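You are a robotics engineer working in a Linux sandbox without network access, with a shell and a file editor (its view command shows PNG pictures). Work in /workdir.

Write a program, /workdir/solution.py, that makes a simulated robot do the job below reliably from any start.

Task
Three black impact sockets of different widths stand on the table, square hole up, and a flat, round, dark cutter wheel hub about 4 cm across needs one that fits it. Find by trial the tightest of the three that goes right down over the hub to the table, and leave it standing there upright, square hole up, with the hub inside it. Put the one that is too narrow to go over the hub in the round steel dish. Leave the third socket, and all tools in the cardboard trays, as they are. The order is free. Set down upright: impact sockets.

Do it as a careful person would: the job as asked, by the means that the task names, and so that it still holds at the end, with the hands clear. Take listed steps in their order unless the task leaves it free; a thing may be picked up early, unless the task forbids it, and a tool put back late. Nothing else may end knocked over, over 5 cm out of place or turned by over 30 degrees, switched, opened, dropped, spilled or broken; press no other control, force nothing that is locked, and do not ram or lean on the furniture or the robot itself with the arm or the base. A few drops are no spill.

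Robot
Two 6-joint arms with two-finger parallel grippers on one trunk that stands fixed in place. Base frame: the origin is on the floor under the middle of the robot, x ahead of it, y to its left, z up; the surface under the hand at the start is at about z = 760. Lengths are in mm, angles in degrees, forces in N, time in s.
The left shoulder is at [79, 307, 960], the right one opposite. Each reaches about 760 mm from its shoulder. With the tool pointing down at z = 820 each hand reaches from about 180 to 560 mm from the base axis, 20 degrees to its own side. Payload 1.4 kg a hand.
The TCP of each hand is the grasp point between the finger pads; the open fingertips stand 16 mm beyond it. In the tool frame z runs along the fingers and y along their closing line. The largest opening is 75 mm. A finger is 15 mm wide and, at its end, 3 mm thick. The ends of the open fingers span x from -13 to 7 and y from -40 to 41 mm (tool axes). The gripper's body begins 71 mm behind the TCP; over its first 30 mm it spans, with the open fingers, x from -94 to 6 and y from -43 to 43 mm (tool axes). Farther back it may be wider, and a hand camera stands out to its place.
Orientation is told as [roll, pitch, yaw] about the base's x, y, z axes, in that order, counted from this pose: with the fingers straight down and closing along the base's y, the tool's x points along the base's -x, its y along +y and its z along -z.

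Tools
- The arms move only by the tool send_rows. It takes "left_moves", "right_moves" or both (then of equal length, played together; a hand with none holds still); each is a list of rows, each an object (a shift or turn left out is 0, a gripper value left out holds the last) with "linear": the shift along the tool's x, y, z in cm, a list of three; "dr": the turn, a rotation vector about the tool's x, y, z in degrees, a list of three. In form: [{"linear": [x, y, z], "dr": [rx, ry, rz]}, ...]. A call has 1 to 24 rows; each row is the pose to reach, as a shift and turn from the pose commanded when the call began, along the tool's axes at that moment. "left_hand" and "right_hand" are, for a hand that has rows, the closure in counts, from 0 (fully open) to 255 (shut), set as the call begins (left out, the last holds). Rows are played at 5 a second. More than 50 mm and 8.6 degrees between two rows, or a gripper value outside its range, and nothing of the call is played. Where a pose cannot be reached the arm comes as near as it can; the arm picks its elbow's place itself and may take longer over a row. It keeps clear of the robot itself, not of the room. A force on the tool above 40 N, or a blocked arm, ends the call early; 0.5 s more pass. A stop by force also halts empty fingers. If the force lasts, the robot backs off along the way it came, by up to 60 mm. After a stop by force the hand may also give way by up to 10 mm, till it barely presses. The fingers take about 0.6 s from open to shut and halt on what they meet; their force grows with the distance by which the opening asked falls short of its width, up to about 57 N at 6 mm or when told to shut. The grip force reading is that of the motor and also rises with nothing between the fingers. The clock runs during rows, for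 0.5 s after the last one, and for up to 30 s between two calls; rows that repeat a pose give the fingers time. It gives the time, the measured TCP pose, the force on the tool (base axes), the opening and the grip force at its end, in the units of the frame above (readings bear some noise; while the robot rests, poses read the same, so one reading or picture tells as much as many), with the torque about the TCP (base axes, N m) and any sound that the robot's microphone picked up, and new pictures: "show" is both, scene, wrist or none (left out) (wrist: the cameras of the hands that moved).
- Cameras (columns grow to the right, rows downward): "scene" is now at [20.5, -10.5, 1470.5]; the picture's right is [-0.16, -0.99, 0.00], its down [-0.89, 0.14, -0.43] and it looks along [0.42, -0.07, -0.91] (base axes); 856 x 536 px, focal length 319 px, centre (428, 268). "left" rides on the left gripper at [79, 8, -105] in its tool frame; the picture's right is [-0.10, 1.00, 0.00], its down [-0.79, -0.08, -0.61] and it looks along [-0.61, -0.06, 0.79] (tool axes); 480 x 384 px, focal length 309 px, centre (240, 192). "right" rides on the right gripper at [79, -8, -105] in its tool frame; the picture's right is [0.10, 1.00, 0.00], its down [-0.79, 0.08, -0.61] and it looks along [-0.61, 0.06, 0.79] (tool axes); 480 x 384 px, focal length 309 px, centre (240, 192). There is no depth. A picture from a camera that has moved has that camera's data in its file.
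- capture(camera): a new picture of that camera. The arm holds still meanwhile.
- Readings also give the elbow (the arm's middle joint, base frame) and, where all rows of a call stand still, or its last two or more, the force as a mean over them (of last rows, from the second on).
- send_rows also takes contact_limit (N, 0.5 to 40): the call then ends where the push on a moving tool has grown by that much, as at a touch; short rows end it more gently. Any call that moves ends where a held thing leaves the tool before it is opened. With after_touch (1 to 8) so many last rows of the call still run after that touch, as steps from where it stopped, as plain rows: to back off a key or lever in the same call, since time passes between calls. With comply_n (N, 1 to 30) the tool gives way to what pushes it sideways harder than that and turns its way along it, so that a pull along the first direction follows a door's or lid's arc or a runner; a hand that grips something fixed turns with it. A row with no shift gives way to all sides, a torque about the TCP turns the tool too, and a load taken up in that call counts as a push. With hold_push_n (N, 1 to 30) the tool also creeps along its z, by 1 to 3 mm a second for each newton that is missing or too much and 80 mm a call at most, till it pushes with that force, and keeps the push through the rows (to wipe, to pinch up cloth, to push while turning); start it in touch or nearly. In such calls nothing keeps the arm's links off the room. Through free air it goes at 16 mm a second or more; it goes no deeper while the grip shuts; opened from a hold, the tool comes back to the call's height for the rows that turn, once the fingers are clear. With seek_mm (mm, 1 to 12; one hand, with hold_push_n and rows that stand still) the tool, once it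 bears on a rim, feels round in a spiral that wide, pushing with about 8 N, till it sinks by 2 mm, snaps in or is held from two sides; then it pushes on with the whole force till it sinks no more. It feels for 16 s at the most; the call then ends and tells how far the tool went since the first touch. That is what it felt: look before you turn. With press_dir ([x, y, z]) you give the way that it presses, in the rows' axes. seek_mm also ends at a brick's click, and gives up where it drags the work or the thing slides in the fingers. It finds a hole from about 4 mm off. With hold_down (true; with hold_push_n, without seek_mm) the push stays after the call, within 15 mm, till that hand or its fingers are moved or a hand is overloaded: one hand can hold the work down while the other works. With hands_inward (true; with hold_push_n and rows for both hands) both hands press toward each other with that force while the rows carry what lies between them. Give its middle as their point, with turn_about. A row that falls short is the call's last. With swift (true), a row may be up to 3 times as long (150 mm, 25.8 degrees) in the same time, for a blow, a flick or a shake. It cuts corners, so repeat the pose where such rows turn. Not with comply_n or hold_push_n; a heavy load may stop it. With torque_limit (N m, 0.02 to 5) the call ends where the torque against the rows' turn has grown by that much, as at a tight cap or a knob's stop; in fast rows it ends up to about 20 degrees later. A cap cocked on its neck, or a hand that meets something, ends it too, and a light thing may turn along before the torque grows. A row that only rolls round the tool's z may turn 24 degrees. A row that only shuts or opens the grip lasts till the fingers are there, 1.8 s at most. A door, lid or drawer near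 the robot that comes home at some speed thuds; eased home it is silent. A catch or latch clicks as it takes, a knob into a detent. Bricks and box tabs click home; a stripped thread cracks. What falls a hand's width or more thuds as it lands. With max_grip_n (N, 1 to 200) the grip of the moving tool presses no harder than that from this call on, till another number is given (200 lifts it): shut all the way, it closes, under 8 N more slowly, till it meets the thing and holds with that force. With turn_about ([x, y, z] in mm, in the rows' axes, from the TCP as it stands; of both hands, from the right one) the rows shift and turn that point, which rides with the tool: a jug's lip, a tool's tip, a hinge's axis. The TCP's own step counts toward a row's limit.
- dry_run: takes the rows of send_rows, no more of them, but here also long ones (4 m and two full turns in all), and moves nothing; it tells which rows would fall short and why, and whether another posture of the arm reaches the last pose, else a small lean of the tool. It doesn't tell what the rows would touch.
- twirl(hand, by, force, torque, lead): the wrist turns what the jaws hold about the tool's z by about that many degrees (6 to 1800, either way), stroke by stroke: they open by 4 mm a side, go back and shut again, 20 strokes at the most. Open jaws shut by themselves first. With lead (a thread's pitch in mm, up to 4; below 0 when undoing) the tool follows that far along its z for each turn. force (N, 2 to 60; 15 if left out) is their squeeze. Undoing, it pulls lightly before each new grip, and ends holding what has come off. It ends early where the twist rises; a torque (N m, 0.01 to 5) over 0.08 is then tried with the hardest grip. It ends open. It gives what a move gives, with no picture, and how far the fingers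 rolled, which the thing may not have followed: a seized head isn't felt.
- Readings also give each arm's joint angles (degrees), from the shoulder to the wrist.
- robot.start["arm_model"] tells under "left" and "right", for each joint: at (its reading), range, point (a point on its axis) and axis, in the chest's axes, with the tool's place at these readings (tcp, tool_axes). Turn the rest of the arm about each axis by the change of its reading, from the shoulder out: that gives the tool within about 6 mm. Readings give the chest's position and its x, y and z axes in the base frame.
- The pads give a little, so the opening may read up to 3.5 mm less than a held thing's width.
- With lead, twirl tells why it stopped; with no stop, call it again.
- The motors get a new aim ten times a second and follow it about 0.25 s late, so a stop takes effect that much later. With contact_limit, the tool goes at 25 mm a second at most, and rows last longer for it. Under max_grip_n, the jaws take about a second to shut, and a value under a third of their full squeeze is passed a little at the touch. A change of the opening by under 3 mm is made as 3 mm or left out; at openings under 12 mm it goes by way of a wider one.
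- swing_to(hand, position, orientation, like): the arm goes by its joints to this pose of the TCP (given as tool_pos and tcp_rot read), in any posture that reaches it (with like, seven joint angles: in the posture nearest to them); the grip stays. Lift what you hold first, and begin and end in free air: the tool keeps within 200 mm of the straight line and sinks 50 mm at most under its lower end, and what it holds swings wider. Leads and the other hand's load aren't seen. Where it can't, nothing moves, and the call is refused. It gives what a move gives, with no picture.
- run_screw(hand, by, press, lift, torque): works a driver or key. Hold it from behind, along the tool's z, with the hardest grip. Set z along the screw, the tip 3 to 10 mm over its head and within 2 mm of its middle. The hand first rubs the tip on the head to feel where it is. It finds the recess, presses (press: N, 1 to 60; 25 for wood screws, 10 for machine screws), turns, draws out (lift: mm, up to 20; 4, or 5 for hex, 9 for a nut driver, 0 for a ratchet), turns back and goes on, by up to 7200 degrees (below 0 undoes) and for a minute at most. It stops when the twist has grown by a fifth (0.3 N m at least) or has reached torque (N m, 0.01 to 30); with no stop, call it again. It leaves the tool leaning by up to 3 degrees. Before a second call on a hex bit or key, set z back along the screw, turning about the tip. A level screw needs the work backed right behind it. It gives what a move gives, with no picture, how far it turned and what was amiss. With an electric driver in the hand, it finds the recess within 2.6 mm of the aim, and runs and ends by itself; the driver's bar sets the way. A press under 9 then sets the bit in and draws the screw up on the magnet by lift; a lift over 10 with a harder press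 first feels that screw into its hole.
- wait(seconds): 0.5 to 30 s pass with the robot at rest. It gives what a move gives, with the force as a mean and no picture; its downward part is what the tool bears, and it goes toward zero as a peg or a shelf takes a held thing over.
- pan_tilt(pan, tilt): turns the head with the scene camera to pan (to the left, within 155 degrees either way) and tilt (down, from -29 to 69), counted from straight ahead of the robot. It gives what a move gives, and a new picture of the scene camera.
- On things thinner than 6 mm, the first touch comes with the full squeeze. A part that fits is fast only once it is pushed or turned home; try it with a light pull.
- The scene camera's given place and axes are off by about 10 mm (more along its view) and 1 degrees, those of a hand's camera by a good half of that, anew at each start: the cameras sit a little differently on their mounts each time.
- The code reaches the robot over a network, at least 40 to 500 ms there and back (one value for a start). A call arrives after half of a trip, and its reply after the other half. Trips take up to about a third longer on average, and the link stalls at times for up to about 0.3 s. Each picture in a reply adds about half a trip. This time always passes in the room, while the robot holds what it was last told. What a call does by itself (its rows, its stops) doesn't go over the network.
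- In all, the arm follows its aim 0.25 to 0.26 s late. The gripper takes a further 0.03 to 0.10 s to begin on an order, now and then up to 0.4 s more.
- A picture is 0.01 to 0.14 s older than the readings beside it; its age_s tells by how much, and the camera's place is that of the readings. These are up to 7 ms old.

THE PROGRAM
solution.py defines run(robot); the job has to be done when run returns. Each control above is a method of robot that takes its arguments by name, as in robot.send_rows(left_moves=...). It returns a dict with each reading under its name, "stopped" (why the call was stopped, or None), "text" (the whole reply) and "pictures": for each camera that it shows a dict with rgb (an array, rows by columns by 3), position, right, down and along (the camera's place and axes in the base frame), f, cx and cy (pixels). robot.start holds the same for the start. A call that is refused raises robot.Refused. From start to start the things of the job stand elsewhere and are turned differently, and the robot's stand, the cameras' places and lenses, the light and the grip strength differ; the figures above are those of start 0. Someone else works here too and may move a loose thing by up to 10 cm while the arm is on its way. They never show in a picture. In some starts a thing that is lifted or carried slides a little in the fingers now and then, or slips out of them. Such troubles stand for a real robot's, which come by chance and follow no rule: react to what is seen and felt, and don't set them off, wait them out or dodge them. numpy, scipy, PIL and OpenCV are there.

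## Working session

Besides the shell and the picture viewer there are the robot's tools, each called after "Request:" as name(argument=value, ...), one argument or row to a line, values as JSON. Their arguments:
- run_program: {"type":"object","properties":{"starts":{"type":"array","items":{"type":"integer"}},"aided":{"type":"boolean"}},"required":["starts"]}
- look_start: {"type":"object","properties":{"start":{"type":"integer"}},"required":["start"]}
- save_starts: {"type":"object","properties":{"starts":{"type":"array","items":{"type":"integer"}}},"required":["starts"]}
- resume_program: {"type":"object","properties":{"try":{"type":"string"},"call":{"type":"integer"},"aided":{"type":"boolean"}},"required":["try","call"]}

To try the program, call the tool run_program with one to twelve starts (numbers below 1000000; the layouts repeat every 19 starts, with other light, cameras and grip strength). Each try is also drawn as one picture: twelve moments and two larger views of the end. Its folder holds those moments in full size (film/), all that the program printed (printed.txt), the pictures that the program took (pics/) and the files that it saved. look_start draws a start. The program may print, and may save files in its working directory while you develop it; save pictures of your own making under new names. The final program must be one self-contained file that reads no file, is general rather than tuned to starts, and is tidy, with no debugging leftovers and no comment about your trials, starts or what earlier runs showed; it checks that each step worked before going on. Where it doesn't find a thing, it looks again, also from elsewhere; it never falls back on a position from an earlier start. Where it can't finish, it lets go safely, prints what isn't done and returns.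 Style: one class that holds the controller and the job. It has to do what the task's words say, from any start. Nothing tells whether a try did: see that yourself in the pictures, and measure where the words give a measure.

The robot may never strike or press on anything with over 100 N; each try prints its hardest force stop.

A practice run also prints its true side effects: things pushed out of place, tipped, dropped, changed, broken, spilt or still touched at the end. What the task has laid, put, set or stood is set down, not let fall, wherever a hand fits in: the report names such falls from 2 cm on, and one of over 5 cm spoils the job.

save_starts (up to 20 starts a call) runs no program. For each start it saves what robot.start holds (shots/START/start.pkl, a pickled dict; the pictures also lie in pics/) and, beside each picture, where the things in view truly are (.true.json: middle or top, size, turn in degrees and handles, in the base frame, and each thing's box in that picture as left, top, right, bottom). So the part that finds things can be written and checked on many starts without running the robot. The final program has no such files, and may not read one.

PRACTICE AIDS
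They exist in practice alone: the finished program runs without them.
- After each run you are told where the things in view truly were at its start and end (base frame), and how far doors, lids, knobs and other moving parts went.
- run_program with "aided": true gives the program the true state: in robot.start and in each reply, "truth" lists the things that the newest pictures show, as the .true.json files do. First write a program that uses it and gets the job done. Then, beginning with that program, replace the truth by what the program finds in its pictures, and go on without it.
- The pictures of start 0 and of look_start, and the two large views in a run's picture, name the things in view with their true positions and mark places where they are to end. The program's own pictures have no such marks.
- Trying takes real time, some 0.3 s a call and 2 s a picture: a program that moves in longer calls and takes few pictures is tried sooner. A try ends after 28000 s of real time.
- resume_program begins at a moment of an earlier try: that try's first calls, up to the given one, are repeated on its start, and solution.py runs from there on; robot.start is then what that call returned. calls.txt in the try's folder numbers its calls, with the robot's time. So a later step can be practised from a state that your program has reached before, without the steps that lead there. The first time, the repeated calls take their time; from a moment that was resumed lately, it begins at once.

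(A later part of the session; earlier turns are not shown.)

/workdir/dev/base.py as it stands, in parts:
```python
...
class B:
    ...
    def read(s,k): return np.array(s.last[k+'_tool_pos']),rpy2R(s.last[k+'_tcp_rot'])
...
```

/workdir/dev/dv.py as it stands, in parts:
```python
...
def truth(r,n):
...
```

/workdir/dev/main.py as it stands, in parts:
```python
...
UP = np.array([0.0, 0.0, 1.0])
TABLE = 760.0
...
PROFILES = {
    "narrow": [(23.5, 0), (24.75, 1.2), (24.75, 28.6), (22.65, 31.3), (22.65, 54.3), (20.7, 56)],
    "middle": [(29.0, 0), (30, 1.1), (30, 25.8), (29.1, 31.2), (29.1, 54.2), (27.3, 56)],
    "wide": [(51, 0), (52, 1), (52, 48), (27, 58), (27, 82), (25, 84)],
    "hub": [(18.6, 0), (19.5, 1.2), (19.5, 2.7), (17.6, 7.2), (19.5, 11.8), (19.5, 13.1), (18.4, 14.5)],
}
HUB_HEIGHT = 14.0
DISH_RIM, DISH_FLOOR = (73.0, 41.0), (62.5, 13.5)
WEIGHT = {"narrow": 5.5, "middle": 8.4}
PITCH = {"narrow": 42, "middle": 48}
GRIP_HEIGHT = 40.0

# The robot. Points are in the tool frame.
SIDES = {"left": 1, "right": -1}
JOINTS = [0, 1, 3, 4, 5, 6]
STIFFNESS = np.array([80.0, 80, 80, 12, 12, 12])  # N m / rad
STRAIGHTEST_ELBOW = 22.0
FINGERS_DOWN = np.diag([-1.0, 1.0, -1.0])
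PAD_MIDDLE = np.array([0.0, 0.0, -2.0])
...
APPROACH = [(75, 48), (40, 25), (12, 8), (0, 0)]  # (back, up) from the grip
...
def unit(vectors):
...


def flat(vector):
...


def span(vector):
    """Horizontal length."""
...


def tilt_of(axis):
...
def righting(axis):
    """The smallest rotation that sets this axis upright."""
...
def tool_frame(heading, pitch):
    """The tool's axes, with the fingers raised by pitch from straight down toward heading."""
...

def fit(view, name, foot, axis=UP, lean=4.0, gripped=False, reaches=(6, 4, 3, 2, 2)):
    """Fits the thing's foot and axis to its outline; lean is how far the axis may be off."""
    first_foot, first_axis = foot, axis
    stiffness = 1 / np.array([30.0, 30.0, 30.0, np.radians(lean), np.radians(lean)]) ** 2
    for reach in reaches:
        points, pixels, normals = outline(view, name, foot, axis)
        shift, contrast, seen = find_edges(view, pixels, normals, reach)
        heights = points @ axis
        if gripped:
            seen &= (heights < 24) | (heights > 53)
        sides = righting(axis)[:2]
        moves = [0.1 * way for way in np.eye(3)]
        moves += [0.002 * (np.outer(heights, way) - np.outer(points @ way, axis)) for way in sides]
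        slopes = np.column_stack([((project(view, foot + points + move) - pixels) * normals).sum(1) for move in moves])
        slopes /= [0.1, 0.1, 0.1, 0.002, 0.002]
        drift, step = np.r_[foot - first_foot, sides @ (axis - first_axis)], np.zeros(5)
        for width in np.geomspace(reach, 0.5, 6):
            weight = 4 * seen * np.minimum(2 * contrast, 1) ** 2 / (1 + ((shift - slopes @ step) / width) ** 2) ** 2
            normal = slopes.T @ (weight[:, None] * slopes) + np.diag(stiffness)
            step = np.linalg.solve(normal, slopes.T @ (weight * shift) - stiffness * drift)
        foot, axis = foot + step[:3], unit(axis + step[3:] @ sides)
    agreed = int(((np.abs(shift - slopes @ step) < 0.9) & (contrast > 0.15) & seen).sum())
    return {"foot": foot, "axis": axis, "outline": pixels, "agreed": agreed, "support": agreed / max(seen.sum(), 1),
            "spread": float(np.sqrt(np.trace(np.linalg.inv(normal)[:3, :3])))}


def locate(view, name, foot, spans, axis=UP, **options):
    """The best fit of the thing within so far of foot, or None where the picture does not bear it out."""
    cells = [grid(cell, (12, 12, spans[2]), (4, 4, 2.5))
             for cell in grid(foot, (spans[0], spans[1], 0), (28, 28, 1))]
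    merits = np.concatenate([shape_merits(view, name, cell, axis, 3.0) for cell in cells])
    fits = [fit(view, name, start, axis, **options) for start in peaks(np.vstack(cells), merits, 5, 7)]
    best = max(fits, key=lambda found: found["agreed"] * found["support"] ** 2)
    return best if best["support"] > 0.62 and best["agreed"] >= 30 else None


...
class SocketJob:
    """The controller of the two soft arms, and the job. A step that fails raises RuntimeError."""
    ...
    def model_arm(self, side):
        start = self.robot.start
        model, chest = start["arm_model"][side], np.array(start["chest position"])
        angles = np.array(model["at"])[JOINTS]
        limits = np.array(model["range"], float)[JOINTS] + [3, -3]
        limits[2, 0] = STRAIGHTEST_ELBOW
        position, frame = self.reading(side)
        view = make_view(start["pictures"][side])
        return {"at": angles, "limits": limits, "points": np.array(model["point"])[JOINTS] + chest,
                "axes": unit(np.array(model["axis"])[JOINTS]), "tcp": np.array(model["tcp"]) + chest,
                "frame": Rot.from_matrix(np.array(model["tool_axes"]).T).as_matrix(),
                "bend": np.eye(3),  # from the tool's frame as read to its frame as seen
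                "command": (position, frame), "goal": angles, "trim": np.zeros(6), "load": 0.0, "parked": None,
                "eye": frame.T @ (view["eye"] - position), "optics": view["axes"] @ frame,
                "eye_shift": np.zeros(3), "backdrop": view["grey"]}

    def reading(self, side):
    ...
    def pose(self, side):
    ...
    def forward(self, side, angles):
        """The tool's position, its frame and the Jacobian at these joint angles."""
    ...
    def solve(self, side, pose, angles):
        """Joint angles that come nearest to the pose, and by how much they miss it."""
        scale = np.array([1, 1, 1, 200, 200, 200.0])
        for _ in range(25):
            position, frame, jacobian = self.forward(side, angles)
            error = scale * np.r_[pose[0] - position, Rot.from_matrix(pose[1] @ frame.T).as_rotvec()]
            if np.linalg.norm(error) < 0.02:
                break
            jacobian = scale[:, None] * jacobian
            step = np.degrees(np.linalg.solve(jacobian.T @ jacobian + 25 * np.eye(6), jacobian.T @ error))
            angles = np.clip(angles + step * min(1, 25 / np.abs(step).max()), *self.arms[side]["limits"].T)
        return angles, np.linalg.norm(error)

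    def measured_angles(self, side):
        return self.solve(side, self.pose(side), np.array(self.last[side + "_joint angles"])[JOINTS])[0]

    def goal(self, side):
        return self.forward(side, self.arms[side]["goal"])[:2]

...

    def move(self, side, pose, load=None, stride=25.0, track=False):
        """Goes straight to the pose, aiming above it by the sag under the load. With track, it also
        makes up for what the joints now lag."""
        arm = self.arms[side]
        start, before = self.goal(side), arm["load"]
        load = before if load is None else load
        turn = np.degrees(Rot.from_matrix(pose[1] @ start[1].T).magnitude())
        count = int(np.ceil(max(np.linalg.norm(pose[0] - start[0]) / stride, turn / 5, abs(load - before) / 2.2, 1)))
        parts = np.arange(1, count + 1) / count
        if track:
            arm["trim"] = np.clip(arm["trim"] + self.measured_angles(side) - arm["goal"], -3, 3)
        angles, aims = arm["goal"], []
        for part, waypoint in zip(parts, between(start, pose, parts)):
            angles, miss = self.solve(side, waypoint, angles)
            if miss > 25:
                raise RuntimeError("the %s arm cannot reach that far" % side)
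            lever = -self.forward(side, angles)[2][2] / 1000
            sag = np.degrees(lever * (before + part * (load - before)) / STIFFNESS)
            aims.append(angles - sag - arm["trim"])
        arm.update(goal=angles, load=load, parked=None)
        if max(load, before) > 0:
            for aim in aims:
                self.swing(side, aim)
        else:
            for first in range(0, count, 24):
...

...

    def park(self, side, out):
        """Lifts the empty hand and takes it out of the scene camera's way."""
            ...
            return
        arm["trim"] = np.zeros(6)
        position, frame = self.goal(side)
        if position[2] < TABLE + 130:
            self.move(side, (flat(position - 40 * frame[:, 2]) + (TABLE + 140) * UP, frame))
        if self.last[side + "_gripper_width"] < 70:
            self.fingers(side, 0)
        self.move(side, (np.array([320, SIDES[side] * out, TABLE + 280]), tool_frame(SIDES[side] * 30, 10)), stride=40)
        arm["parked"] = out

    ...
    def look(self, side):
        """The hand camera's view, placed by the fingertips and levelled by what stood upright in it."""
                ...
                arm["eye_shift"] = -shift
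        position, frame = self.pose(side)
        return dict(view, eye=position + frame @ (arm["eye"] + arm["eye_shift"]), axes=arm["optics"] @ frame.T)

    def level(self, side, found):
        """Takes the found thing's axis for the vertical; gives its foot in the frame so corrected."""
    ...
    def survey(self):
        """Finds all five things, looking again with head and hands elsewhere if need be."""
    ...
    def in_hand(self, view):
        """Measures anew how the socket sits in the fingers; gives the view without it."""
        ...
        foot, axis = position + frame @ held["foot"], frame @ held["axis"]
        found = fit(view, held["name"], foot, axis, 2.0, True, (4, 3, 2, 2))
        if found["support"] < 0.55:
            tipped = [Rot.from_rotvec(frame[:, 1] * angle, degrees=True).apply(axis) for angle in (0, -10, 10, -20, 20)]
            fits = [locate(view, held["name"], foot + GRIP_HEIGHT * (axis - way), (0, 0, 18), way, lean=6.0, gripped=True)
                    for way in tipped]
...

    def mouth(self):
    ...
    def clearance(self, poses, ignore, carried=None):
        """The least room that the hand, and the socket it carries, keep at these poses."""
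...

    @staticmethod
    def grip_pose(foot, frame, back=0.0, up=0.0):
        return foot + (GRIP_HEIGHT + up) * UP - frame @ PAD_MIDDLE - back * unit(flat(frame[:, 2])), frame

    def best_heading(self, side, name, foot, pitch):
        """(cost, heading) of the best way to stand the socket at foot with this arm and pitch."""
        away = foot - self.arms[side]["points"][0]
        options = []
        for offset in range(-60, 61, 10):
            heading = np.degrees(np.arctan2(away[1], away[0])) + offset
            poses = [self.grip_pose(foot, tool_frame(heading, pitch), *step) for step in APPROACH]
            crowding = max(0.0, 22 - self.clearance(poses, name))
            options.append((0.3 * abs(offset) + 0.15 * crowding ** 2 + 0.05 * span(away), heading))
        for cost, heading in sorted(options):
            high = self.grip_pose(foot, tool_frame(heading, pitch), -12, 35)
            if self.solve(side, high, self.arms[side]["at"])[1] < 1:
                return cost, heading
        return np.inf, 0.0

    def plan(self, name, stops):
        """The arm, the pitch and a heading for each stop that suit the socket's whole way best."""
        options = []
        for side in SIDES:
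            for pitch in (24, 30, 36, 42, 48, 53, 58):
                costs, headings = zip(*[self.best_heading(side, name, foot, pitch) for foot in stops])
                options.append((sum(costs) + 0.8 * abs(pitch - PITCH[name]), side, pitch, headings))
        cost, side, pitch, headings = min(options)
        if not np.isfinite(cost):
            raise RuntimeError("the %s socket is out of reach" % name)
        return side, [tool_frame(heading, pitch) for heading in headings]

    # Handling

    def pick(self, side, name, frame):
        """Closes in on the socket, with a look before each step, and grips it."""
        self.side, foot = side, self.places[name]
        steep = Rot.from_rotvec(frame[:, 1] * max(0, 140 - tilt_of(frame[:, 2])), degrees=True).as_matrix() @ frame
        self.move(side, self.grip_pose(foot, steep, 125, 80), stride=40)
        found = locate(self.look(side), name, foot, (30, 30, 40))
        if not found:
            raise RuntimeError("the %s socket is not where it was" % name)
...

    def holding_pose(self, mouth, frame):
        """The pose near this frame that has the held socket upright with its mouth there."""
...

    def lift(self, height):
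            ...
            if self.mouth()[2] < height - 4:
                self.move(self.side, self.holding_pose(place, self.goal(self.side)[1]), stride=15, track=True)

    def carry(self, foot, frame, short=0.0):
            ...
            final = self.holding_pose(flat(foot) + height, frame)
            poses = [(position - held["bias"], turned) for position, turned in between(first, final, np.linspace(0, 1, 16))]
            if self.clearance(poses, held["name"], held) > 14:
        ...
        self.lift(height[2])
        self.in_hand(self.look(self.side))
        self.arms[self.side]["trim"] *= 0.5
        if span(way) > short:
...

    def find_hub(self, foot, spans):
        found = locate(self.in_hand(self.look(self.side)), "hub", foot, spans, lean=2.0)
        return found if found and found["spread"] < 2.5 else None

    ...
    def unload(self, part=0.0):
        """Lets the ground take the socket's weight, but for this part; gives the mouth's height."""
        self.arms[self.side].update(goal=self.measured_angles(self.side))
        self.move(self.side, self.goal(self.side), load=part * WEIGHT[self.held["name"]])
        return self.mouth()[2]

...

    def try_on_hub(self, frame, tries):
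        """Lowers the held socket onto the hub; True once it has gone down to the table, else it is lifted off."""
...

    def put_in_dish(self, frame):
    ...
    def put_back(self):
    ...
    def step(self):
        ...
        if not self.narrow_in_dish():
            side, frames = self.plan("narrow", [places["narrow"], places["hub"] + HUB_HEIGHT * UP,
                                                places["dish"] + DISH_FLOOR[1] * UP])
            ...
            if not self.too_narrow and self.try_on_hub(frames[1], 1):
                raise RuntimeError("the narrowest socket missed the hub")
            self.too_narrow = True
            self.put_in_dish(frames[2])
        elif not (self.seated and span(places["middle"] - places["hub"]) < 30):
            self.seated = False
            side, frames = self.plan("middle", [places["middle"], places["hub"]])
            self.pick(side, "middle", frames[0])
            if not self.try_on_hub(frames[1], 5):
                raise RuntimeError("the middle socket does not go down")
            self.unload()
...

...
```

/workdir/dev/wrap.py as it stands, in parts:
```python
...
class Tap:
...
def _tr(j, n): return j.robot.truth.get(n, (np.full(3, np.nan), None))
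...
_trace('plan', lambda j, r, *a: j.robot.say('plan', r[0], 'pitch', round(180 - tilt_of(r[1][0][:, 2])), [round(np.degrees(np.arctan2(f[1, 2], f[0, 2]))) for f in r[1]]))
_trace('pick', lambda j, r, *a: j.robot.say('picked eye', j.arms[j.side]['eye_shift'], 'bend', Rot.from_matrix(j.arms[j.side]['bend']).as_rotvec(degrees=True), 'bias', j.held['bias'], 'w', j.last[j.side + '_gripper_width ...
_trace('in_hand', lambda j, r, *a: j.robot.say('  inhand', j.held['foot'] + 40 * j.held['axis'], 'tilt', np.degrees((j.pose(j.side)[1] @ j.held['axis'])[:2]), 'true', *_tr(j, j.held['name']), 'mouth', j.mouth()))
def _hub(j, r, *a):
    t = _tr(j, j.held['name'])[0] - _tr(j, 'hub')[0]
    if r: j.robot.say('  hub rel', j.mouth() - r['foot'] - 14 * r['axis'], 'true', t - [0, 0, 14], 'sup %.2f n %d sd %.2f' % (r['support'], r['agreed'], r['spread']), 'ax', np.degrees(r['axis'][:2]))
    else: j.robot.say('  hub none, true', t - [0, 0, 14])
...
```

```bash
cd /workdir && cp dev/main.py dev/main_v1.py && python3 - <<'E'
import re
s=open('dev/main.py').read()
def between(a,b,new):
    global s
    i=s.index(a); k=s.index(b,i); s=s[:i]+new+s[k:]
def rep(a,b):
    global s
    assert a in s,a
    s=s.replace(a,b)
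rep('''PITCH = {"narrow": 42, "middle": 48}
GRIP_HEIGHT = 40.0
''','''GRIP_HEIGHT = {"narrow": 38.0, "middle": 34.0}
BEST_PITCH = 44
''')
rep('''STRAIGHTEST_ELBOW = 22.0
''','''FRICTION = np.array([0.1, 0.75, 0.5, 0.35, 0.05, 0.05])  # as the joints' lag
STRAIGHTEST_ELBOW = 30.0
NEAREST_REACH = 295.0
''')
rep('''                "command": (position, frame), "goal": angles, "trim": np.zeros(6), "load": 0.0, "parked": None,
''','''                "bias": np.zeros(3),  # from where the scene camera sees a thing to where this arm finds it
                "goal": angles, "trim": np.zeros(6), "way": np.zeros(6), "load": 0.0, "parked": None,
''')
between('''        scale = np.array([1, 1, 1, 200''','    def measured_angles','''        scale, (low, high) = np.array([1, 1, 1, 200, 200, 200.0]), self.arms[side]["limits"].T
        for _ in range(25):
            position, frame, jacobian = self.forward(side, angles)
            error = scale * np.r_[pose[0] - position, Rot.from_matrix(pose[1] @ frame.T).as_rotvec()]
            step = np.linalg.lstsq(scale[:, None] * jacobian, error, rcond=1e-3)[0]
            free = ~(((angles <= low) & (step < 0)) | ((angles >= high) & (step > 0)))
            step = np.degrees(np.linalg.lstsq(scale[:, None] * jacobian * free, error, rcond=1e-3)[0])
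            if np.abs(step).max() < 0.002:
                break
            angles = np.clip(angles + step * min(1, 25 / np.abs(step).max()), low, high)
        return angles, np.linalg.norm(error)

''')
between('    def measured_angles','    def goal(','''    def measured_angles(self, side):
        return np.array(self.last[side + "_joint angles"], float)[JOINTS]

''')
between('    def move(self','    def park(','''    def move(self, side, pose, load=None, stride=25.0, free=True):
        """Goes straight to the pose in short steps, aiming past it by the joints' sag and friction.
        In free air, what the joints still lag is made up for at the next step."""
        arm = self.arms[side]
        start, before = self.goal(side), arm["load"]
        load = before if load is None else load
        turn = np.degrees(Rot.from_matrix(pose[1] @ start[1].T).magnitude())
        count = int(np.ceil(max(np.linalg.norm(pose[0] - start[0]) / stride, turn / 12, abs(load - before) / 3, 1)))
        parts = np.arange(1, count + 1) / count
        for part, waypoint in zip(parts, between(start, pose, parts)):
            angles, miss = self.solve(side, waypoint, arm["goal"])
            if miss > 6:
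                raise RuntimeError("the %s arm cannot reach that far" % side)
            ahead = angles - (self.measured_angles(side) if free else arm["goal"])
            arm.update(goal=angles, load=before + part * (load - before), parked=None,
                       way=np.where(np.abs(ahead) > 0.2, np.sign(ahead), arm["way"]))
            sag = np.degrees(-self.forward(side, angles)[2][2] / 1000 * arm["load"] / STIFFNESS)
            self.swing(side, angles - sag - arm["trim"] + arm["way"] * FRICTION)
            if free:
                arm["trim"] = np.clip(arm["trim"] + 0.5 * (self.measured_angles(side) - angles), -1.5, 1.5)

    def swing(self, side, angles):
        """One step in joint space: rows would take a loaded arm's sag for a blockage."""
        position, frame, _ = self.forward(side, angles)
        orientation = Rot.from_matrix(frame @ self.arms[side]["bend"].T @ FINGERS_DOWN).as_euler("xyz", degrees=True)
        self.take(side, self.robot.swing_to(hand=side, position=position.tolist(), orientation=orientation.tolist(),
                                            like=np.insert(angles, 2, 0).tolist()))

    def take(self, side, reply):
        """Books a move's reply and checks that it ran through with the socket still in hand."""
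        self.last = reply
        lost = self.held and side == self.side and reply[side + "_gripper_width"] < 30
        if lost:
            self.held = None
        if lost or reply["stopped"]:
            self.rest(side)
            raise RuntimeError("the socket left the fingers" if lost else str(reply["stopped"]))

    def rest(self, side):
        """Takes the pose that the arm has got to as its goal."""
        arm = self.arms[side]
        arm.update(goal=self.measured_angles(side), trim=np.zeros(6), way=np.zeros(6),
                   load=arm["load"] if self.held else 0.0)

    def fingers(self, side, closure):
        rows = [{"linear": [0, 0, 0], "dr": [0, 0, 0]}] * 5
        self.take(side, self.robot.send_rows(**{side + "_moves": rows, side + "_hand": closure}))
        return self.last[side + "_gripper_width"]

''')
rep('''        arm["trim"] = np.zeros(6)
        position, frame = self.goal(side)
        if position[2] < TABLE + 130:
            self.move(side, (flat(position - 40 * frame[:, 2]) + (TABLE + 140) * UP, frame))
''','''        position, frame = self.goal(side)
        if position[2] < TABLE + 130:
            self.move(side, self.standing_off(side, (flat(position) + (TABLE + 140) * UP, frame), 40, 0), stride=40)
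''')
rep("tool_frame(SIDES[side] * 30, 10)), stride=40)","tool_frame(SIDES[side] * 30, 10)), stride=90)")
rep("foot + GRIP_HEIGHT * (axis - way)","foot + GRIP_HEIGHT[held[\"name\"]] * (axis - way)")
between('    @staticmethod\n    def grip_pose','    def holding_pose','''    @staticmethod
    def grip_pose(name, foot, frame):
        """The hand round the socket; the flatter it lies, the higher it must be for its camera."""
        height = max(GRIP_HEIGHT[name], 34 + 1.2 * (130 - tilt_of(frame[:, 2])))
        return foot + height * UP - frame @ PAD_MIDDLE, frame

    def standing_off(self, side, pose, back, up):
        """The pose drawn back and up; higher instead, where it would come too near the shoulder."""
        way, shoulder = unit(flat(pose[1][:, 2])), self.arms[side]["points"][0]
        lacking = np.clip(NEAREST_REACH - span(pose[0] - back * way - shoulder), 0, 0.7 * back)
        return pose[0] - (back - lacking) * way + (up + 0.4 * lacking) * UP, pose[1]

    def best_heading(self, side, name, foot, pitch):
        """(cost, heading) of the best way to stand the socket at foot with this arm and pitch."""
        arm = self.arms[side]
        away = foot - arm["points"][0]
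        options = []
        for offset in range(-60, 61, 10):
            heading = np.degrees(np.arctan2(away[1], away[0])) + offset
            grip = self.grip_pose(name, foot, tool_frame(heading, pitch))
            crowding = max(0.0, 22 - self.clearance([self.standing_off(side, grip, *step) for step in APPROACH], name))
            options.append((0.3 * abs(offset) + 0.15 * crowding ** 2 + 0.05 * span(away), heading))
        for cost, heading in sorted(options):
            high = self.grip_pose(name, foot + arm["bias"] + 10 * unit(flat(away)) + 45 * UP, tool_frame(heading, pitch))
            if self.solve(side, high, arm["at"])[1] < 1:
                return cost, heading
        return np.inf, 0.0

    def plan(self, name, stops, sides=SIDES):
        """The arm, and a tool frame for each stop, that suit the socket's whole way best."""
        options = []
        for side in sides:
            for pitch in (26, 32, 38, 44, 48, 52, 55, 58, 61):
                costs, headings = zip(*[self.best_heading(side, name, foot, pitch) for foot in stops])
                options.append((sum(costs) + 0.8 * abs(pitch - BEST_PITCH), side, pitch, headings))
        cost, side, pitch, headings = min(options)
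        if not np.isfinite(cost):
            raise RuntimeError("the %s socket's way is out of reach" % name)
        return side, [tool_frame(heading, pitch) for heading in headings]

    # Handling

    def sight(self, name, foot, spans):
        """Finds the standing socket with the hand's camera."""
        found = locate(self.look(self.side), name, foot, spans)
        if not found or np.linalg.norm(found["foot"] - foot) > 16 + np.linalg.norm(spans[:2]):
            raise RuntimeError("the %s socket is not where it was" % name)
        return found

    def pick(self, name, stops):
        """Closes in on the socket, with a look before each step, and grips it; gives a tool frame for each stop."""
        stops = [self.places[name]] + stops
        side, frames = self.plan(name, stops)
        self.side, arm = side, self.arms[side]
        foot = stops[0] + arm["bias"]
        position, frame = self.standing_off(side, self.grip_pose(name, foot, frames[0]), 125, 80)
        bearing = np.degrees(np.arctan2(span(foot - position) + 125, position[2] - foot[2] + 35))
        steep = tool_frame(np.degrees(np.arctan2(frame[1, 2], frame[0, 2])), min(bearing - 20, 180 - tilt_of(frame[:, 2])))
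        self.move(side, (position, steep), stride=70)
        foot = self.level(side, self.sight(name, foot, (30, 30, 40)))
        for number, step in enumerate(APPROACH + APPROACH[-1:] * 4):
            self.move(side, self.standing_off(side, self.grip_pose(name, foot, frames[0]), *step), stride=45)
            found = self.sight(name, foot, (0, 0, 15))
            foot = self.level(side, found) if number < 2 else found["foot"]
            if number == 0:
                arm["bias"] = foot - stops[0]
                frames = self.plan(name, stops, [side])[1]
            error = frames[0].T @ (self.grip_pose(name, foot, frames[0])[0] - self.pose(side)[0])
            if abs(error[1]) < 2 and np.linalg.norm(error) < 3.5:
                break
        if np.linalg.norm(error) > 7:
            raise RuntimeError("the hand does not settle round the %s socket" % name)
        if abs(self.fingers(side, 255) - 2 * PROFILES[name][-2][0]) > 5:
            self.fingers(side, 0)
            raise RuntimeError("the fingers missed the %s socket" % name)
        position, frame = self.pose(side)
        arm["bias"] = foot - stops[0]
        self.held = {"name": name, "foot": frame.T @ (foot - position) * [1, 0, 1], "axis": frame.T @ UP,
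                     "origin": foot, "frame": frame}
        self.in_hand(self.look(side))
        self.rest(side)
        self.move(side, (position + 3 * UP, frame), load=WEIGHT[name], free=False)
        return frames[1:]

''')
between('    def holding_pose','    def find_hub','''    def holding_pose(self, mouth, frame, axis=UP):
        """The pose near this frame that has the held socket's mouth there and its axis along axis."""
        frame = righting(axis).T @ righting(frame @ self.held["axis"]) @ frame
        return mouth - frame @ self.held["foot"], frame

    def lift(self, height):
        """Raises the socket's mouth to at least this height."""
        place = flat(self.mouth()) + height * UP
        for _ in range(3):
            if self.mouth()[2] < height - 4:
                self.move(self.side, self.holding_pose(place, self.goal(self.side)[1]), stride=15)

    def carry(self, foot, frame, short=0.0):
        """Carries the socket toward foot, as low as the things on the way allow; stops short by so much."""
        held, start, bias = self.held, self.mouth(), self.arms[self.side]["bias"]
        way = flat(foot - start)
        for rise in (30, 44, 58, 72, 100):
            height = (held["origin"][2] + rise) * UP
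            first = self.holding_pose(flat(start) + height, self.goal(self.side)[1])
            final = self.holding_pose(flat(foot) + height, frame)
            poses = [(position - bias, turned) for position, turned in between(first, final, np.linspace(0, 1, 16))]
            if self.clearance(poses, held["name"], held) > 12:
                break
        self.lift(height[2])
        self.in_hand(self.look(self.side))
        if span(way) > short:
            self.move(self.side, between(first, final, [1 - short / span(way)])[0], stride=30)

''')
s=s.replace(', track=True','').replace('held["bias"]','self.arms[self.side]["bias"]').replace('self.self.','self.')
rep('''        self.arms[self.side].update(goal=self.measured_angles(self.side))
        self.move(self.side, self.goal(self.side), load=part * WEIGHT[self.held["name"]])''','''        self.rest(self.side)
        self.move(self.side, self.goal(self.side), load=part * WEIGHT[self.held["name"]], free=False)''')
between('''        position, frame = self.pose(side)
        self.arms[side].update(goal=self.measured_angles(side), trim''','    def try_on_hub','''        self.rest(side)
        self.move(side, self.standing_off(side, self.goal(side), 45, 30), stride=20)

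''')
between('''            side, frames = self.plan("narrow"''','''                raise RuntimeError("the narrowest''','''            frames = self.pick("narrow", [places["hub"] + HUB_HEIGHT * UP, places["dish"] + DISH_FLOOR[1] * UP])
            if not self.too_narrow and self.try_on_hub(frames[0], 1):
''')
rep("self.put_in_dish(frames[2])","self.put_in_dish(frames[1])")
between('''            side, frames = self.plan("middle"''','''                raise RuntimeError("the middle socket does''','''            frames = self.pick("middle", [places["hub"]])
            if not self.try_on_hub(frames[0], 5):
''')
rep("self.look(side)\n            self.seated","self.look(self.side)\n            self.seated")
rep('''best["support"] > 0.62 and best["agreed"] >= 30''','''best["support"] > 0.62 and best["agreed"] >= 18''')
open('dev/main.py','w').write(s)
w=open('dev/wrap.py').read()
w=w.replace("j.held['bias']","j.arms[j.side]['bias']")
open('dev/wrap.py','w').write(w)
E
cat > /tmp/t.py <<'E'
import sys; sys.path.insert(0,'/workdir/dev')
from dv import *; import main as M, types
L=pickle.load(open('runs/010_start6/log.pkl','rb')); j=M.SocketJob(types.SimpleNamespace(start=L[0][1]))
D=[]
for t,r in L:
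    if 'meas' in r and r.get('side')=='left':
        j.last=r; D.append(np.r_[r['meas']-j.measured_angles('left'), j.forward('left',j.measured_angles('left'))[0]-j.reading('left')[0]])
print(np.mean(D,0),np.std(D,0))
for p in (38,44,48,52,55,58,61):
    d=600
    while j.solve('left',(np.array([60+d,300,845.]),M.tool_frame(0,p)),j.arms['left']['at'])[1]<1: d+=2
    print(p,d)
E
python3 /tmp/t.py
```

```text
[-0.   -0.04  0.05 -0.02 -0.02 -0.    0.11 -0.02 -0.12] [0.04 0.04 0.06 0.07 0.05 0.04 0.26 0.3  0.32]
38 636
44 662
48 676
52 692
55 702
58 712
61 720
```

```bash
cd /workdir && cat > dev/e8.py <<'E'

def insert(j, hub, frame, u, alpha, delta, err):
    side = j.side
    lean = lambda part: np.cos(np.radians(alpha * part)) * UP + np.sin(np.radians(alpha * part)) * u
    def go(off, h, part=1.0, free=True):
        j.move(side, j.holding_pose(hub + err + off * u + (HUB_HEIGHT + h) * UP, frame, lean(part)), free=free)
    go(delta, 22)
    for h in (15, 10, 6, 6):
        found = j.find_hub(hub, (0, 0, 8))
        if found: hub = found["foot"] + HUB_HEIGHT * (found["axis"] - UP)
        off = j.mouth() - hub - err - delta * u - HUB_HEIGHT * UP
        if off[2] < 8 and span(off) < 1.5: break
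        go(delta, h)
    found = j.find_hub(hub, (0, 0, 8))
    if found: hub = found["foot"] + HUB_HEIGHT * (found["axis"] - UP)
    rec = [j.mouth() - hub - HUB_HEIGHT * UP - delta * u]
    go(delta, 0, free=False); rec.append(j.mouth() - hub - HUB_HEIGHT * UP - delta * u)
    if alpha:
        go(delta / 3, -1, free=False); go(-2.5, -2, free=False); rec.append(j.mouth() - hub - HUB_HEIGHT * UP)
    go(-1 if alpha else 0, -7, 0.5, free=False)
    go(0, -14, 0, free=False); rec.append(j.mouth() - hub - HUB_HEIGHT * UP)
    j.look(side)
    return hub, rec

def run(robot):
    global _tap
    np.set_printoptions(suppress=True, precision=1, linewidth=200, floatmode='fixed')
    _tap = tap = Tap(robot); j = SocketJob(tap); out = []; rng = np.random.default_rng(1)
    todo = [m for _ in range(5) for m in MODES]; hub = None
    try:
      for _ in range(12):
        try:
            if j.held: j.put_back()
            j.survey()
            frame, = j.pick('middle', [j.places['hub']])
            hub = j.places['hub'] + j.arms[j.side]['bias']
            j.carry(hub, frame, short=60)
            found = j.find_hub(hub, (30, 30, 20)); hub = found['foot'] if found else hub
            ahead = unit(flat(frame[:, 2])); left = np.cross(UP, ahead)
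            while todo:
                mode = todo[0]; kind, alpha, delta = mode
                u = ahead if kind == 'r' else left * (1 if len(todo) % 2 else -1)
                e = rng.normal(0, [1.5, 0.7]); err = e[0] * ahead + e[1] * left
                h0 = tap.truth['hub'][0]
                hub, rec = insert(j, hub, frame, u, alpha, delta, err)
                z = tap.truth['middle'][0][2] - 760; todo.pop(0)
                j.lift(hub[2] + 32)
                found = j.find_hub(hub, (30, 30, 8)); hub = found['foot'] if found else hub
                B = np.array([ahead, left, UP])
                out.append('%s z%2d err %s %s drag %s' % (mode, z, e, ' '.join(str(B @ r) for r in rec), (B @ (tap.truth['hub'][0] - h0))[:2]))
            break
        except (RuntimeError, robot.Refused) as e:
            out.append(repr(e))
    except Exception:
        traceback.print_exc(limit=-3)
    finally:
        pickle.dump(tap.log, open('log.pkl', 'wb')); open('notes.txt', 'w').write('\n'.join(tap.notes) + '\n'); open('out.txt', 'w').write('\n'.join(sorted(out)) + '\n')
MODES = [('r', 0, 0), ('r', 10, 5), ('s', 11, 5)]
E
cat dev/main.py dev/wrap.py dev/e8.py > solution.py
```

```text
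(no output)
```

Request:
run_program(
  starts=[4,0],
  aided=true,
)

```text
start 4: the program ran to its end; ended at 207 s after 321 calls; force stops 0; side effects: socket large is still touched; picture: runs/012_start4/film.png
truly, at the start (base frame, mm): large impact socket middle [540.0, 120.0, 788.0], turned -90.0 degrees; cutter wheel hub middle [500.0, 0.0, 767.0], turned -90.0 degrees; loose impact socket middle [560.0, -100.0, 788.0], turned -90.0 degrees; dish top [510.0, -250.0, 774.0], turned -90.0 degrees; giant impact socket middle [500.0, 270.0, 802.0], turned -90.0 degrees; steel parts dish middle [510.0, -250.0, 781.0], turned -90.0 degrees; coin middle [630.0, -190.0, 761.0], turned -90.0 degrees; lot ticket middle [680.0, -280.0, 760.0], turned -90.0 degrees; steel flat bar middle [450.0, -570.0, 764.0], turned -90.0 degrees
truly, at the end (base frame, mm): large impact socket middle [492.0, 8.0, 819.0], turned -104.0 degrees; cutter wheel hub middle [490.0, 10.0, 767.0], turned -104.0 degrees; loose impact socket middle [560.0, -100.0, 788.0], turned -90.0 degrees; dish top [510.0, -250.0, 774.0], turned -90.0 degrees; giant impact socket middle [500.0, 270.0, 802.0], turned -90.0 degrees; coin middle [630.0, -190.0, 761.0], turned -90.0 degrees; steel parts dish middle [510.0, -250.0, 781.0], turned -90.0 degrees; microfibre cloth middle [762.0, -32.0, 763.0], its own corners [[648.0, 86.0, 763.0], [643.0, -139.0, 763.0], [869.0, -145.0, 763.0], [874.0, 79.0, 764.0]], 100% lying open; steel flat bar middle [450.0, -570.0, 764.0], turned -90.0 degrees; wire brush middle [750.0, 170.0, 780.0], turned 0.0 degrees; lot ticket middle [680.0, -280.0, 760.0], turned -90.0 degrees; steel bench block middle [670.0, 300.0, 771.0], turned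 -90.0 degrees; vice jaw middle [375.0, -760.0, 830.0], slid to 0.0 (shut 0.0, open 80.0); vice screw bar middle [301.0, -760.0, 806.0], turned to 0.0 degrees (shut 0.0, open 200.0); machinist riser block middle [780.0, 300.0, 771.0], turned -90.0 degrees; rubber stamp middle [860.0, -230.0, 799.0], turned -90.0 degrees
truly, parts that move: vice jaw slides from 0 (shut) to 80 (open) mm: 0 at the start, 0 to 0 on the way, 0 at the end; vice screw bar turns from 0 (shut) to 200 (open) degrees: 0 at the start, 0 to 0 on the way, 0 at the end; pliers handle turns from 0 (shut) to 32 (open) degrees: 1.2 at the start, 1.2 to 1.2 on the way, 1.2 at the end

start 0: the program ran to its end; ended at 223 s after 319 calls; force stops 0; side effects: socket large is still touched; picture: runs/012_start0/film.png
truly, at the start (base frame, mm): large impact socket middle [490.0, 70.0, 788.0], turned -90.0 degrees; cutter wheel hub middle [450.0, -50.0, 767.0], turned -90.0 degrees; loose impact socket middle [510.0, -150.0, 788.0], turned -90.0 degrees; dish top [460.0, -300.0, 774.0], turned -90.0 degrees; giant impact socket middle [450.0, 220.0, 802.0], turned -90.0 degrees; steel parts dish middle [460.0, -300.0, 781.0], turned -90.0 degrees; coin middle [580.0, -240.0, 761.0], turned -90.0 degrees; lot ticket middle [630.0, -330.0, 760.0], turned -90.0 degrees; steel bench block middle [620.0, 250.0, 771.0], turned -90.0 degrees; flat screwdriver middle [695.0, 590.0, 776.0], turned 0.0 degrees; chrome socket middle [700.0, 390.0, 780.0], turned -90.0 degrees
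truly, at the end (base frame, mm): large impact socket middle [431.0, -42.0, 817.0], turned -105.0 degrees; cutter wheel hub middle [429.0, -43.0, 767.0], turned -76.0 degrees; loose impact socket middle [510.0, -150.0, 788.0], turned -90.0 degrees; dish top [460.0, -300.0, 774.0], turned -90.0 degrees; giant impact socket middle [450.0, 220.0, 802.0], turned -90.0 degrees; coin middle [580.0, -240.0, 761.0], turned -90.0 degrees; steel parts dish middle [460.0, -300.0, 781.0], turned -90.0 degrees; microfibre cloth middle [712.0, -82.0, 763.0], its own corners [[598.0, 36.0, 763.0], [593.0, -189.0, 763.0], [819.0, -195.0, 763.0], [824.0, 29.0, 764.0]], 100% lying open; steel flat bar middle [400.0, -620.0, 764.0], turned -90.0 degrees; wire brush middle [700.0, 120.0, 780.0], turned 0.0 degrees; lot ticket middle [630.0, -330.0, 760.0], turned -90.0 degrees; steel bench block middle [620.0, 250.0, 771.0], turned -90.0 degrees; machinist riser block middle [730.0, 250.0, 771.0], turned -90.0 degrees; vice jaw middle [325.0, -810.0, 830.0], slid to 0.0 (shut 0.0, open 80.0); oily rag middle [619.0, -583.0, 761.0], its own corners [[501.0, -463.0, 761.0], [500.0, -701.0, 761.0], [733.0, -706.0, 761.0], [740.0, -466.0, 761.0]], 100% lying open; rubber stamp middle [810.0, -280.0, 799.0], turned -90.0 degrees
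truly, parts that move: vice jaw slides from 0 (shut) to 80 (open) mm: 0 at the start, 0 to 0 on the way, 0 at the end; pliers handle turns from 0 (shut) to 32 (open) degrees: 1.2 at the start, 1.2 to 1.2 on the way, 1.2 at the end
```

```bash
cd /workdir; cat runs/012_start*/out.txt
```

```text
('r', 0, 0) z 1 err [0.5 0.6] [-1.0  0.5  6.4] [-0.1  0.3 -0.2] [  0.8   0.2 -12.5] drag [-1.4  0.0]
('r', 0, 0) z 2 err [-0.8  0.4] [ 2.7 -0.3 22.1] [-1.1  0.2  0.4] [  0.1  -0.2 -13.1] drag [-4.9  0.8]
('r', 0, 0) z 3 err [-1.2 -0.2] [-1.6  0.1  3.6] [-2.7 -0.1  1.2] [ -1.9  -0.3 -14.1] drag [-2.8  0.1]
('r', 0, 0) z 4 err [-4.1 -1.3] [-4.8 -1.7 18.1] [-4.6 -1.6 -0.4] [ -2.0  -1.6 -11.9] drag [-7.8 -1.9]
('r', 0, 0) z15 err [-1.1 -0.1] [0.3 1.1 6.1] [-0.2  0.3  2.0] [7.5 0.5 0.6] drag [0.0 0.0]
('r', 10, 5) z 0 err [-0.3 -0.3] [-1.3 -0.2  4.3] [ 0.3 -1.3  2.9] [ 0.3 -1.2 -2.1] [  2.6  -1.3 -11.6] drag [-1.4 -1.4]
('r', 10, 5) z 1 err [ 0.0 -0.2] [-0.3 -0.3  5.0] [ 0.2 -1.0  0.1] [-0.4 -0.9 -2.5] [  3.2  -0.8 -10.8] drag [-2.9 -2.8]
('r', 10, 5) z 1 err [-0.7  0.4] [-1.6 -0.5  3.9] [-2.0  0.1 -0.3] [-4.7 -0.2 -7.5] [  2.4   0.2 -12.0] drag [-4.3 -1.3]
('r', 10, 5) z 1 err [0.5 0.2] [ 3.4 -0.8 17.1] [ 2.2 -1.5  4.5] [-0.6 -1.6 -2.6] [  2.3  -1.3 -12.6] drag [-2.2 -2.1]
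('r', 10, 5) z14 err [ 0.5 -0.9] [-2.4 -1.5  0.2] [ 0.4 -1.3 -1.2] [-1.3 -1.3 -6.4] [ 6.0 -0.5 -8.6] drag [0.0 0.0]
('s', 11, 5) z 0 err [ 0.1 -0.2] [-0.9  0.9  5.8] [-0.6  0.5 -0.4] [ 1.0 -3.4 -0.9] [  1.4  -2.3 -13.0] drag [-3.6 -2.0]
('s', 11, 5) z 1 err [1.4 0.3] [2.1 1.2 7.6] [1.5 0.1 0.1] [ 1.6 -2.5 -1.5] [  1.5  -2.1 -13.0] drag [-2.2 -2.1]
('s', 11, 5) z 2 err [1.9 0.7] [1.6 1.4 7.0] [ 0.7  1.2 -1.0] [ 1.1  2.9 -2.0] [  1.0   1.1 -15.1] drag [-2.8  0.1]
('s', 11, 5) z13 err [0.0 0.4] [0.1 1.1 7.6] [-1.1  1.4  0.1] [-0.1  3.0 -2.0] [ 9.9  3.8 -1.7] drag [6.5 4.8]
('s', 11, 5) z14 err [0.3 0.2] [-0.4 -0.3  3.6] [ 0.5 -0.2  0.4] [ 1.3 -1.5 -0.4] [11.6 -2.3 -0.3] drag [ 9.9 -1.6]
('r', 0, 0) z 0 err [-1.2 -0.2] [-0.8 -0.2  8.4] [ 0.1 -0.4  0.9] [ -0.6  -0.8 -13.4] drag [-3.0 -0.9]
('r', 0, 0) z14 err [-0.8  0.4] [-1.4 -0.8  6.7] [ 0.6 -1.1  2.5] [ 9.5 -0.6  1.4] drag [0.0 0.0]
('r', 0, 0) z14 err [-1.1 -0.1] [1.6 0.1 8.8] [ 3.4 -0.9  4.9] [8.9 0.8 1.0] drag [0.0 0.0]
('r', 0, 0) z14 err [-4.1 -1.3] [-5.8 -0.9  5.2] [-3.6 -1.7  1.2] [ 5.0 -1.0 -0.9] drag [ 2.8 -0.5]
('r', 0, 0) z14 err [0.5 0.6] [0.4 0.7 5.9] [1.7 0.6 2.3] [8.0 0.0 0.7] drag [0.0 0.0]
('r', 10, 5) z 0 err [ 0.5 -0.9] [ 0.5 -1.3  6.8] [-0.6 -2.1 -0.6] [-1.1 -1.8 -5.7] [  4.4  -1.8 -12.3] drag [-3.6 -0.1]
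('r', 10, 5) z 0 err [-0.3 -0.3] [-0.8 -0.3  7.4] [-1.4 -0.8 -0.9] [-4.0  0.5 -6.6] [  2.3   0.4 -12.9] drag [-4.2  0.7]
('r', 10, 5) z 0 err [0.5 0.2] [ 3.1 -1.1  5.2] [ 0.6 -0.6 -0.9] [-3.1  0.0 -7.1] [  3.2   0.1 -13.0] drag [-4.2  0.7]
('r', 10, 5) z 1 err [ 0.0 -0.2] [ 0.6 -0.8  7.1] [-0.2 -0.6 -0.2] [-3.5 -0.1 -6.7] [  2.0   0.7 -13.1] drag [-2.8  0.5]
('r', 10, 5) z 1 err [-0.7  0.4] [-1.6  1.0  4.6] [-0.0  1.0  1.5] [-3.0  1.5 -5.5] [  2.6   1.1 -11.7] drag [-3.9  2.1]
('s', 11, 5) z 0 err [0.3 0.2] [0.8 0.1 7.3] [ 0.1 -0.3 -0.7] [ 0.8 -1.6 -1.5] [  0.3  -0.7 -13.8] drag [-5.2 -1.3]
('s', 11, 5) z 1 err [1.9 0.7] [ 2.3 -0.1  4.3] [3.2 0.0 1.3] [ 2.6  3.5 -2.0] [  2.9   3.1 -14.4] drag [-1.5  3.8]
('s', 11, 5) z 7 err [0.0 0.4] [ 0.2 -0.8  7.4] [-0.3  0.1  0.9] [-0.4  3.1 -0.3] [ 5.5  2.3 -6.9] drag [-0.2 -1.4]
('s', 11, 5) z14 err [ 0.1 -0.2] [ 0.4 -0.6  7.7] [ 0.0 -0.2 -0.6] [ 1.1 -2.0 -1.6] [10.7 -1.6 -0.8] drag [ 8.4 -1.4]
('s', 11, 5) z14 err [1.4 0.3] [-0.9  0.1  5.1] [1.9 0.2 1.5] [ 2.5 -0.6  0.5] [11.2  1.4 -0.4] drag [3.6 0.1]
```

```bash
cd /workdir && cat > dev/hubstat.py <<'E'
import sys,re,glob,numpy as np
np.set_printoptions(precision=1,suppress=True,floatmode='fixed')
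for f in sorted(glob.glob('runs/'+sys.argv[1]+'/notes.txt')):
    E=[];none=[]
    for l in open(f):
        v=[np.array(x.split(),float) for x in re.findall(r'\[([^\]]*)\]',l)] if 'hub rel' in l or 'hub none' in l else None
        if 'hub rel' in l:
            E.append(np.r_[v[0]-v[1],v[1][2]])
            if abs(E[-1][2])>3.5: print('   ',l.strip()[:130])
        elif v: none.append(v[0].round().astype(int).tolist())
    if E: E=np.array(E); print(f[5:-10],len(E),'med',np.nanmedian(E,0)[:3],'sd',np.nanstd(E,0)[:3],'none',none[:8],len(none))
E
python3 dev/hubstat.py '012*'; grep picked runs/012*/notes.txt
```

```text
    43  37.4   hub rel [0.3 2.1 4.6] true [ 1.0  1.0 16.0] sup 0.96 n 46 sd 1.10 ax [ 1.1 -1.1]
    63  50.4   hub rel [ 2.1 -4.4 -2.1] true [ 5.0 -7.0 11.0] sup 0.91 n 39 sd 1.49 ax [0.8 1.3]
    64  50.4   hub rel [ 0.8 -2.9  0.2] true [ 5.0 -7.0 11.0] sup 0.95 n 42 sd 1.45 ax [-0.2 -0.2]
    94  71.9   hub rel [ 1.1 -1.9  1.0] true [ 1.0 -2.0 14.0] sup 0.98 n 46 sd 0.94 ax [ 0.8 -0.2]
    98  74.3   hub rel [-1.8  0.1  3.2] true [-3.0  1.0 17.0] sup 0.91 n 42 sd 1.30 ax [ 0.7 -0.1]
    100  75.5   hub rel [-1.6 -0.1  1.6] true [-4.0  2.0 17.0] sup 0.86 n 36 sd 2.13 ax [2.0 0.6]
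    102  76.6   hub rel [-1.9  3.0 11.8] true [-3.0  2.0 22.0] sup 0.74 n 23 sd 0.73 ax [-2.3 -3.3]
    112  83.6   hub rel [ 0.9 -0.3  4.6] true [ 2.0 -2.0 16.0] sup 0.94 n 48 sd 0.89 ax [ 1.1 -1.4]
    118  87.3   hub rel [ 4.0 -2.1  0.8] true [ 8.0 -7.0 11.0] sup 0.92 n 36 sd 1.10 ax [-0.2  0.7]
    120  88.5   hub rel [ 2.1 -2.6  1.7] true [ 6.0 -7.0 13.0] sup 0.90 n 36 sd 1.31 ax [-0.3  1.3]
    132  97.4   hub rel [ 0.7 -0.2  4.9] true [ 2.0 -2.0 16.0] sup 0.96 n 50 sd 0.74 ax [ 1.4 -1.8]
    151 110.0   hub rel [-2.3 -0.9  3.5] true [-1.0 -2.0 15.0] sup 1.00 n 46 sd 1.17 ax [ 0.8 -1.3]
    174 125.0   hub rel [ 2.6 -0.3 -0.0] true [ 6.0 -4.0 12.0] sup 0.93 n 39 sd 1.46 ax [0.9 1.0]
    209 148.8   hub rel [ 1.7 -2.1  3.6] true [ 2.0 -4.0 15.0] sup 0.89 n 34 sd 0.85 ax [ 0.9 -0.5]
    233 164.2   hub rel [ 1.7 -1.3 -0.7] true [ 6.0 -6.0 10.0] sup 1.00 n 40 sd 1.66 ax [ 0.1 -0.4]
    247 174.2   hub rel [ 1.4 -0.7  5.6] true [ 3.0 -3.0 16.0] sup 0.95 n 35 sd 0.63 ax [ 1.6 -2.0]
    270 189.1   hub rel [-3.4  1.1  3.8] true [-6.0  2.0 18.0] sup 0.89 n 39 sd 1.62 ax [1.4 0.3]
    299 208.8   hub rel [ 1.9 -1.2  4.5] true [ 3.0 -3.0 15.0] sup 0.95 n 36 sd 0.63 ax [ 1.6 -2.0]
    319 222.3   hub rel [1.1 2.1 3.3] true [ 2.0  1.0 15.0] sup 0.96 n 44 sd 1.26 ax [ 0.9 -1.0]
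012_start0 80 med [-1.1  0.4 -0.1] sd [2.4 2.9 5.1] none [[1, 0, 10], [0, -1, 13], [10, -10, 41], [5, -6, 4], [-4, -8, 12], [-5, -8, 9], [-5, -8, 9], [6, -6, 3]] 8
    55  42.4   hub rel [ 3.6 -2.8  0.3] true [ 5.0 -4.0 12.0] sup 0.98 n 50 sd 0.89 ax [ 1.7 -1.4]
    112  77.8   hub rel [ 3.2 -3.8  0.9] true [ 7.0 -6.0 11.0] sup 0.94 n 51 sd 0.71 ax [ 3.0 -2.2]
    169 113.2   hub rel [ 4.1 -2.3  1.6] true [ 8.0 -4.0 12.0] sup 0.95 n 52 sd 0.62 ax [ 2.6 -2.3]
    244 159.6   hub rel [-0.5  0.2  5.6] true [ 2.0 -2.0 16.0] sup 0.95 n 52 sd 0.67 ax [ 2.4 -2.6]
012_start4 90 med [-0.7  0.5  0.3] sd [2.5 2.7 2.4] none [[-7, 3, 5]] 1
runs/012_start0/notes.txt: 30  28.6 picked eye [-11.1   4.9  10.8] bend [ 0.4  1.1 -0.3] bias [22.6 -8.8  4.8] w 56.2
runs/012_start4/notes.txt: 29  26.4 picked eye [-5.0  0.0  1.9] bend [ 1.1 -0.9 -1.0] bias [15.8  5.6 -2.0] w 57.7
```

```bash
cd /workdir && python3 - <<'E'
s=open('dev/main.py').read()
def rep(a,b):
    global s
    assert a in s,a
    s=s.replace(a,b)
rep('''def fit(view, name, foot, axis=UP, lean=4.0, gripped=False, reaches=(6, 4, 3, 2, 2)):
    """Fits the thing's foot and axis to its outline; lean is how far the axis may be off."""''','''def fit(view, name, foot, axis=UP, lean=4.0, rise=30.0, gripped=False, reaches=(6, 4, 3, 2, 2)):
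    """Fits the thing's foot and axis to its outline; lean and rise are how far axis and height may be off."""''')
rep("np.array([30.0, 30.0, 30.0, np.radians","np.array([30.0, 30.0, rise, np.radians")
rep('''found = fit(view, held["name"], foot, axis, 2.0, True, (4, 3, 2, 2))''','''found = fit(view, held["name"], foot, axis, lean=2.0, gripped=True, reaches=(4, 3, 2, 2))''')
rep('''"hub", foot, spans, lean=2.0)''','''"hub", foot, spans, lean=2.0, rise=1.5)''')
open('dev/main.py','w').write(s)
w=open('dev/wrap.py').read()
w=w.replace("""    t = _tr(j, j.held['name'])[0] - _tr(j, 'hub')[0]
""","""    t = _tr(j, j.held['name'])[0] - _tr(j, 'hub')[0] + 28 * (UP - j.pose(j.side)[1] @ j.held['axis'])
""")
open('dev/wrap.py','w').write(w)
e=open('dev/e8.py').read()
e=e.replace("(0, 0, 8)","(0, 0, 2.5)").replace("(30, 30, 8)","(30, 30, 2.5)").replace("(30, 30, 20)","(30, 30, 10)")
e=e.replace("u = ahead if kind == 'r' else left * (1 if len(todo) % 2 else -1)","u = ahead if kind == 'r' else -ahead")
e=e.replace("MODES = [('r', 0, 0), ('r', 10, 5), ('s', 11, 5)]","MODES = [('n', 0, 2.5), ('r', 10, 5), ('n', 7, 4.5)]")
e=e.replace("e = rng.normal(0, [1.5, 0.7])","e = np.array([(2.5, 1), (-2.5, 1), (0, -1.6), (2.5, -1), (-2.5, -1)][(len(todo) - 1) // len(MODES)])")
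e=e.replace("out.append('%s z%2d err %s %s drag %s' % (mode, z, e, ' '.join(str(B @ r) for r in rec), (B @ (tap.truth['hub'][0] - h0))[:2]))","out.append('%s z%2d %s drag %s' % (mode[:2], z, ' '.join(str((B @ r).round().astype(int)) for r in rec), (B @ (tap.truth['hub'][0] - h0))[:2].round().astype(int)))")
open('dev/e8.py','w').write(e)
E
cat dev/main.py dev/wrap.py dev/e8.py > solution.py; python3 - <<'E'
import sys; sys.path.insert(0,'/workdir/dev')
from dv import *
import json
for s in range(19):
    T=json.load(open(glob.glob(f'/workdir/shots/{s}/pics/*scene.true.json')[0])); T=T if isinstance(T,list) else T.get('truth',T)
    print(s,[truth({'truth':T},n)[0][:2].astype(int).tolist() for n in('hub',) if truth({'truth':T},n)[0] is not None],end='; ')
E
```

```text
Traceback (most recent call last):
  File "<stdin>", line 6, in <module>
  File "/workdir/dev/dv.py", line 9, in truth
    if o['name'].startswith(NAMES[n]) and 'centre' in o: return np.array(o['centre'])-[0,0,H[n]/2],o
       ~^^^^^^^^
TypeError: string indices must be integers, not 'str'
```

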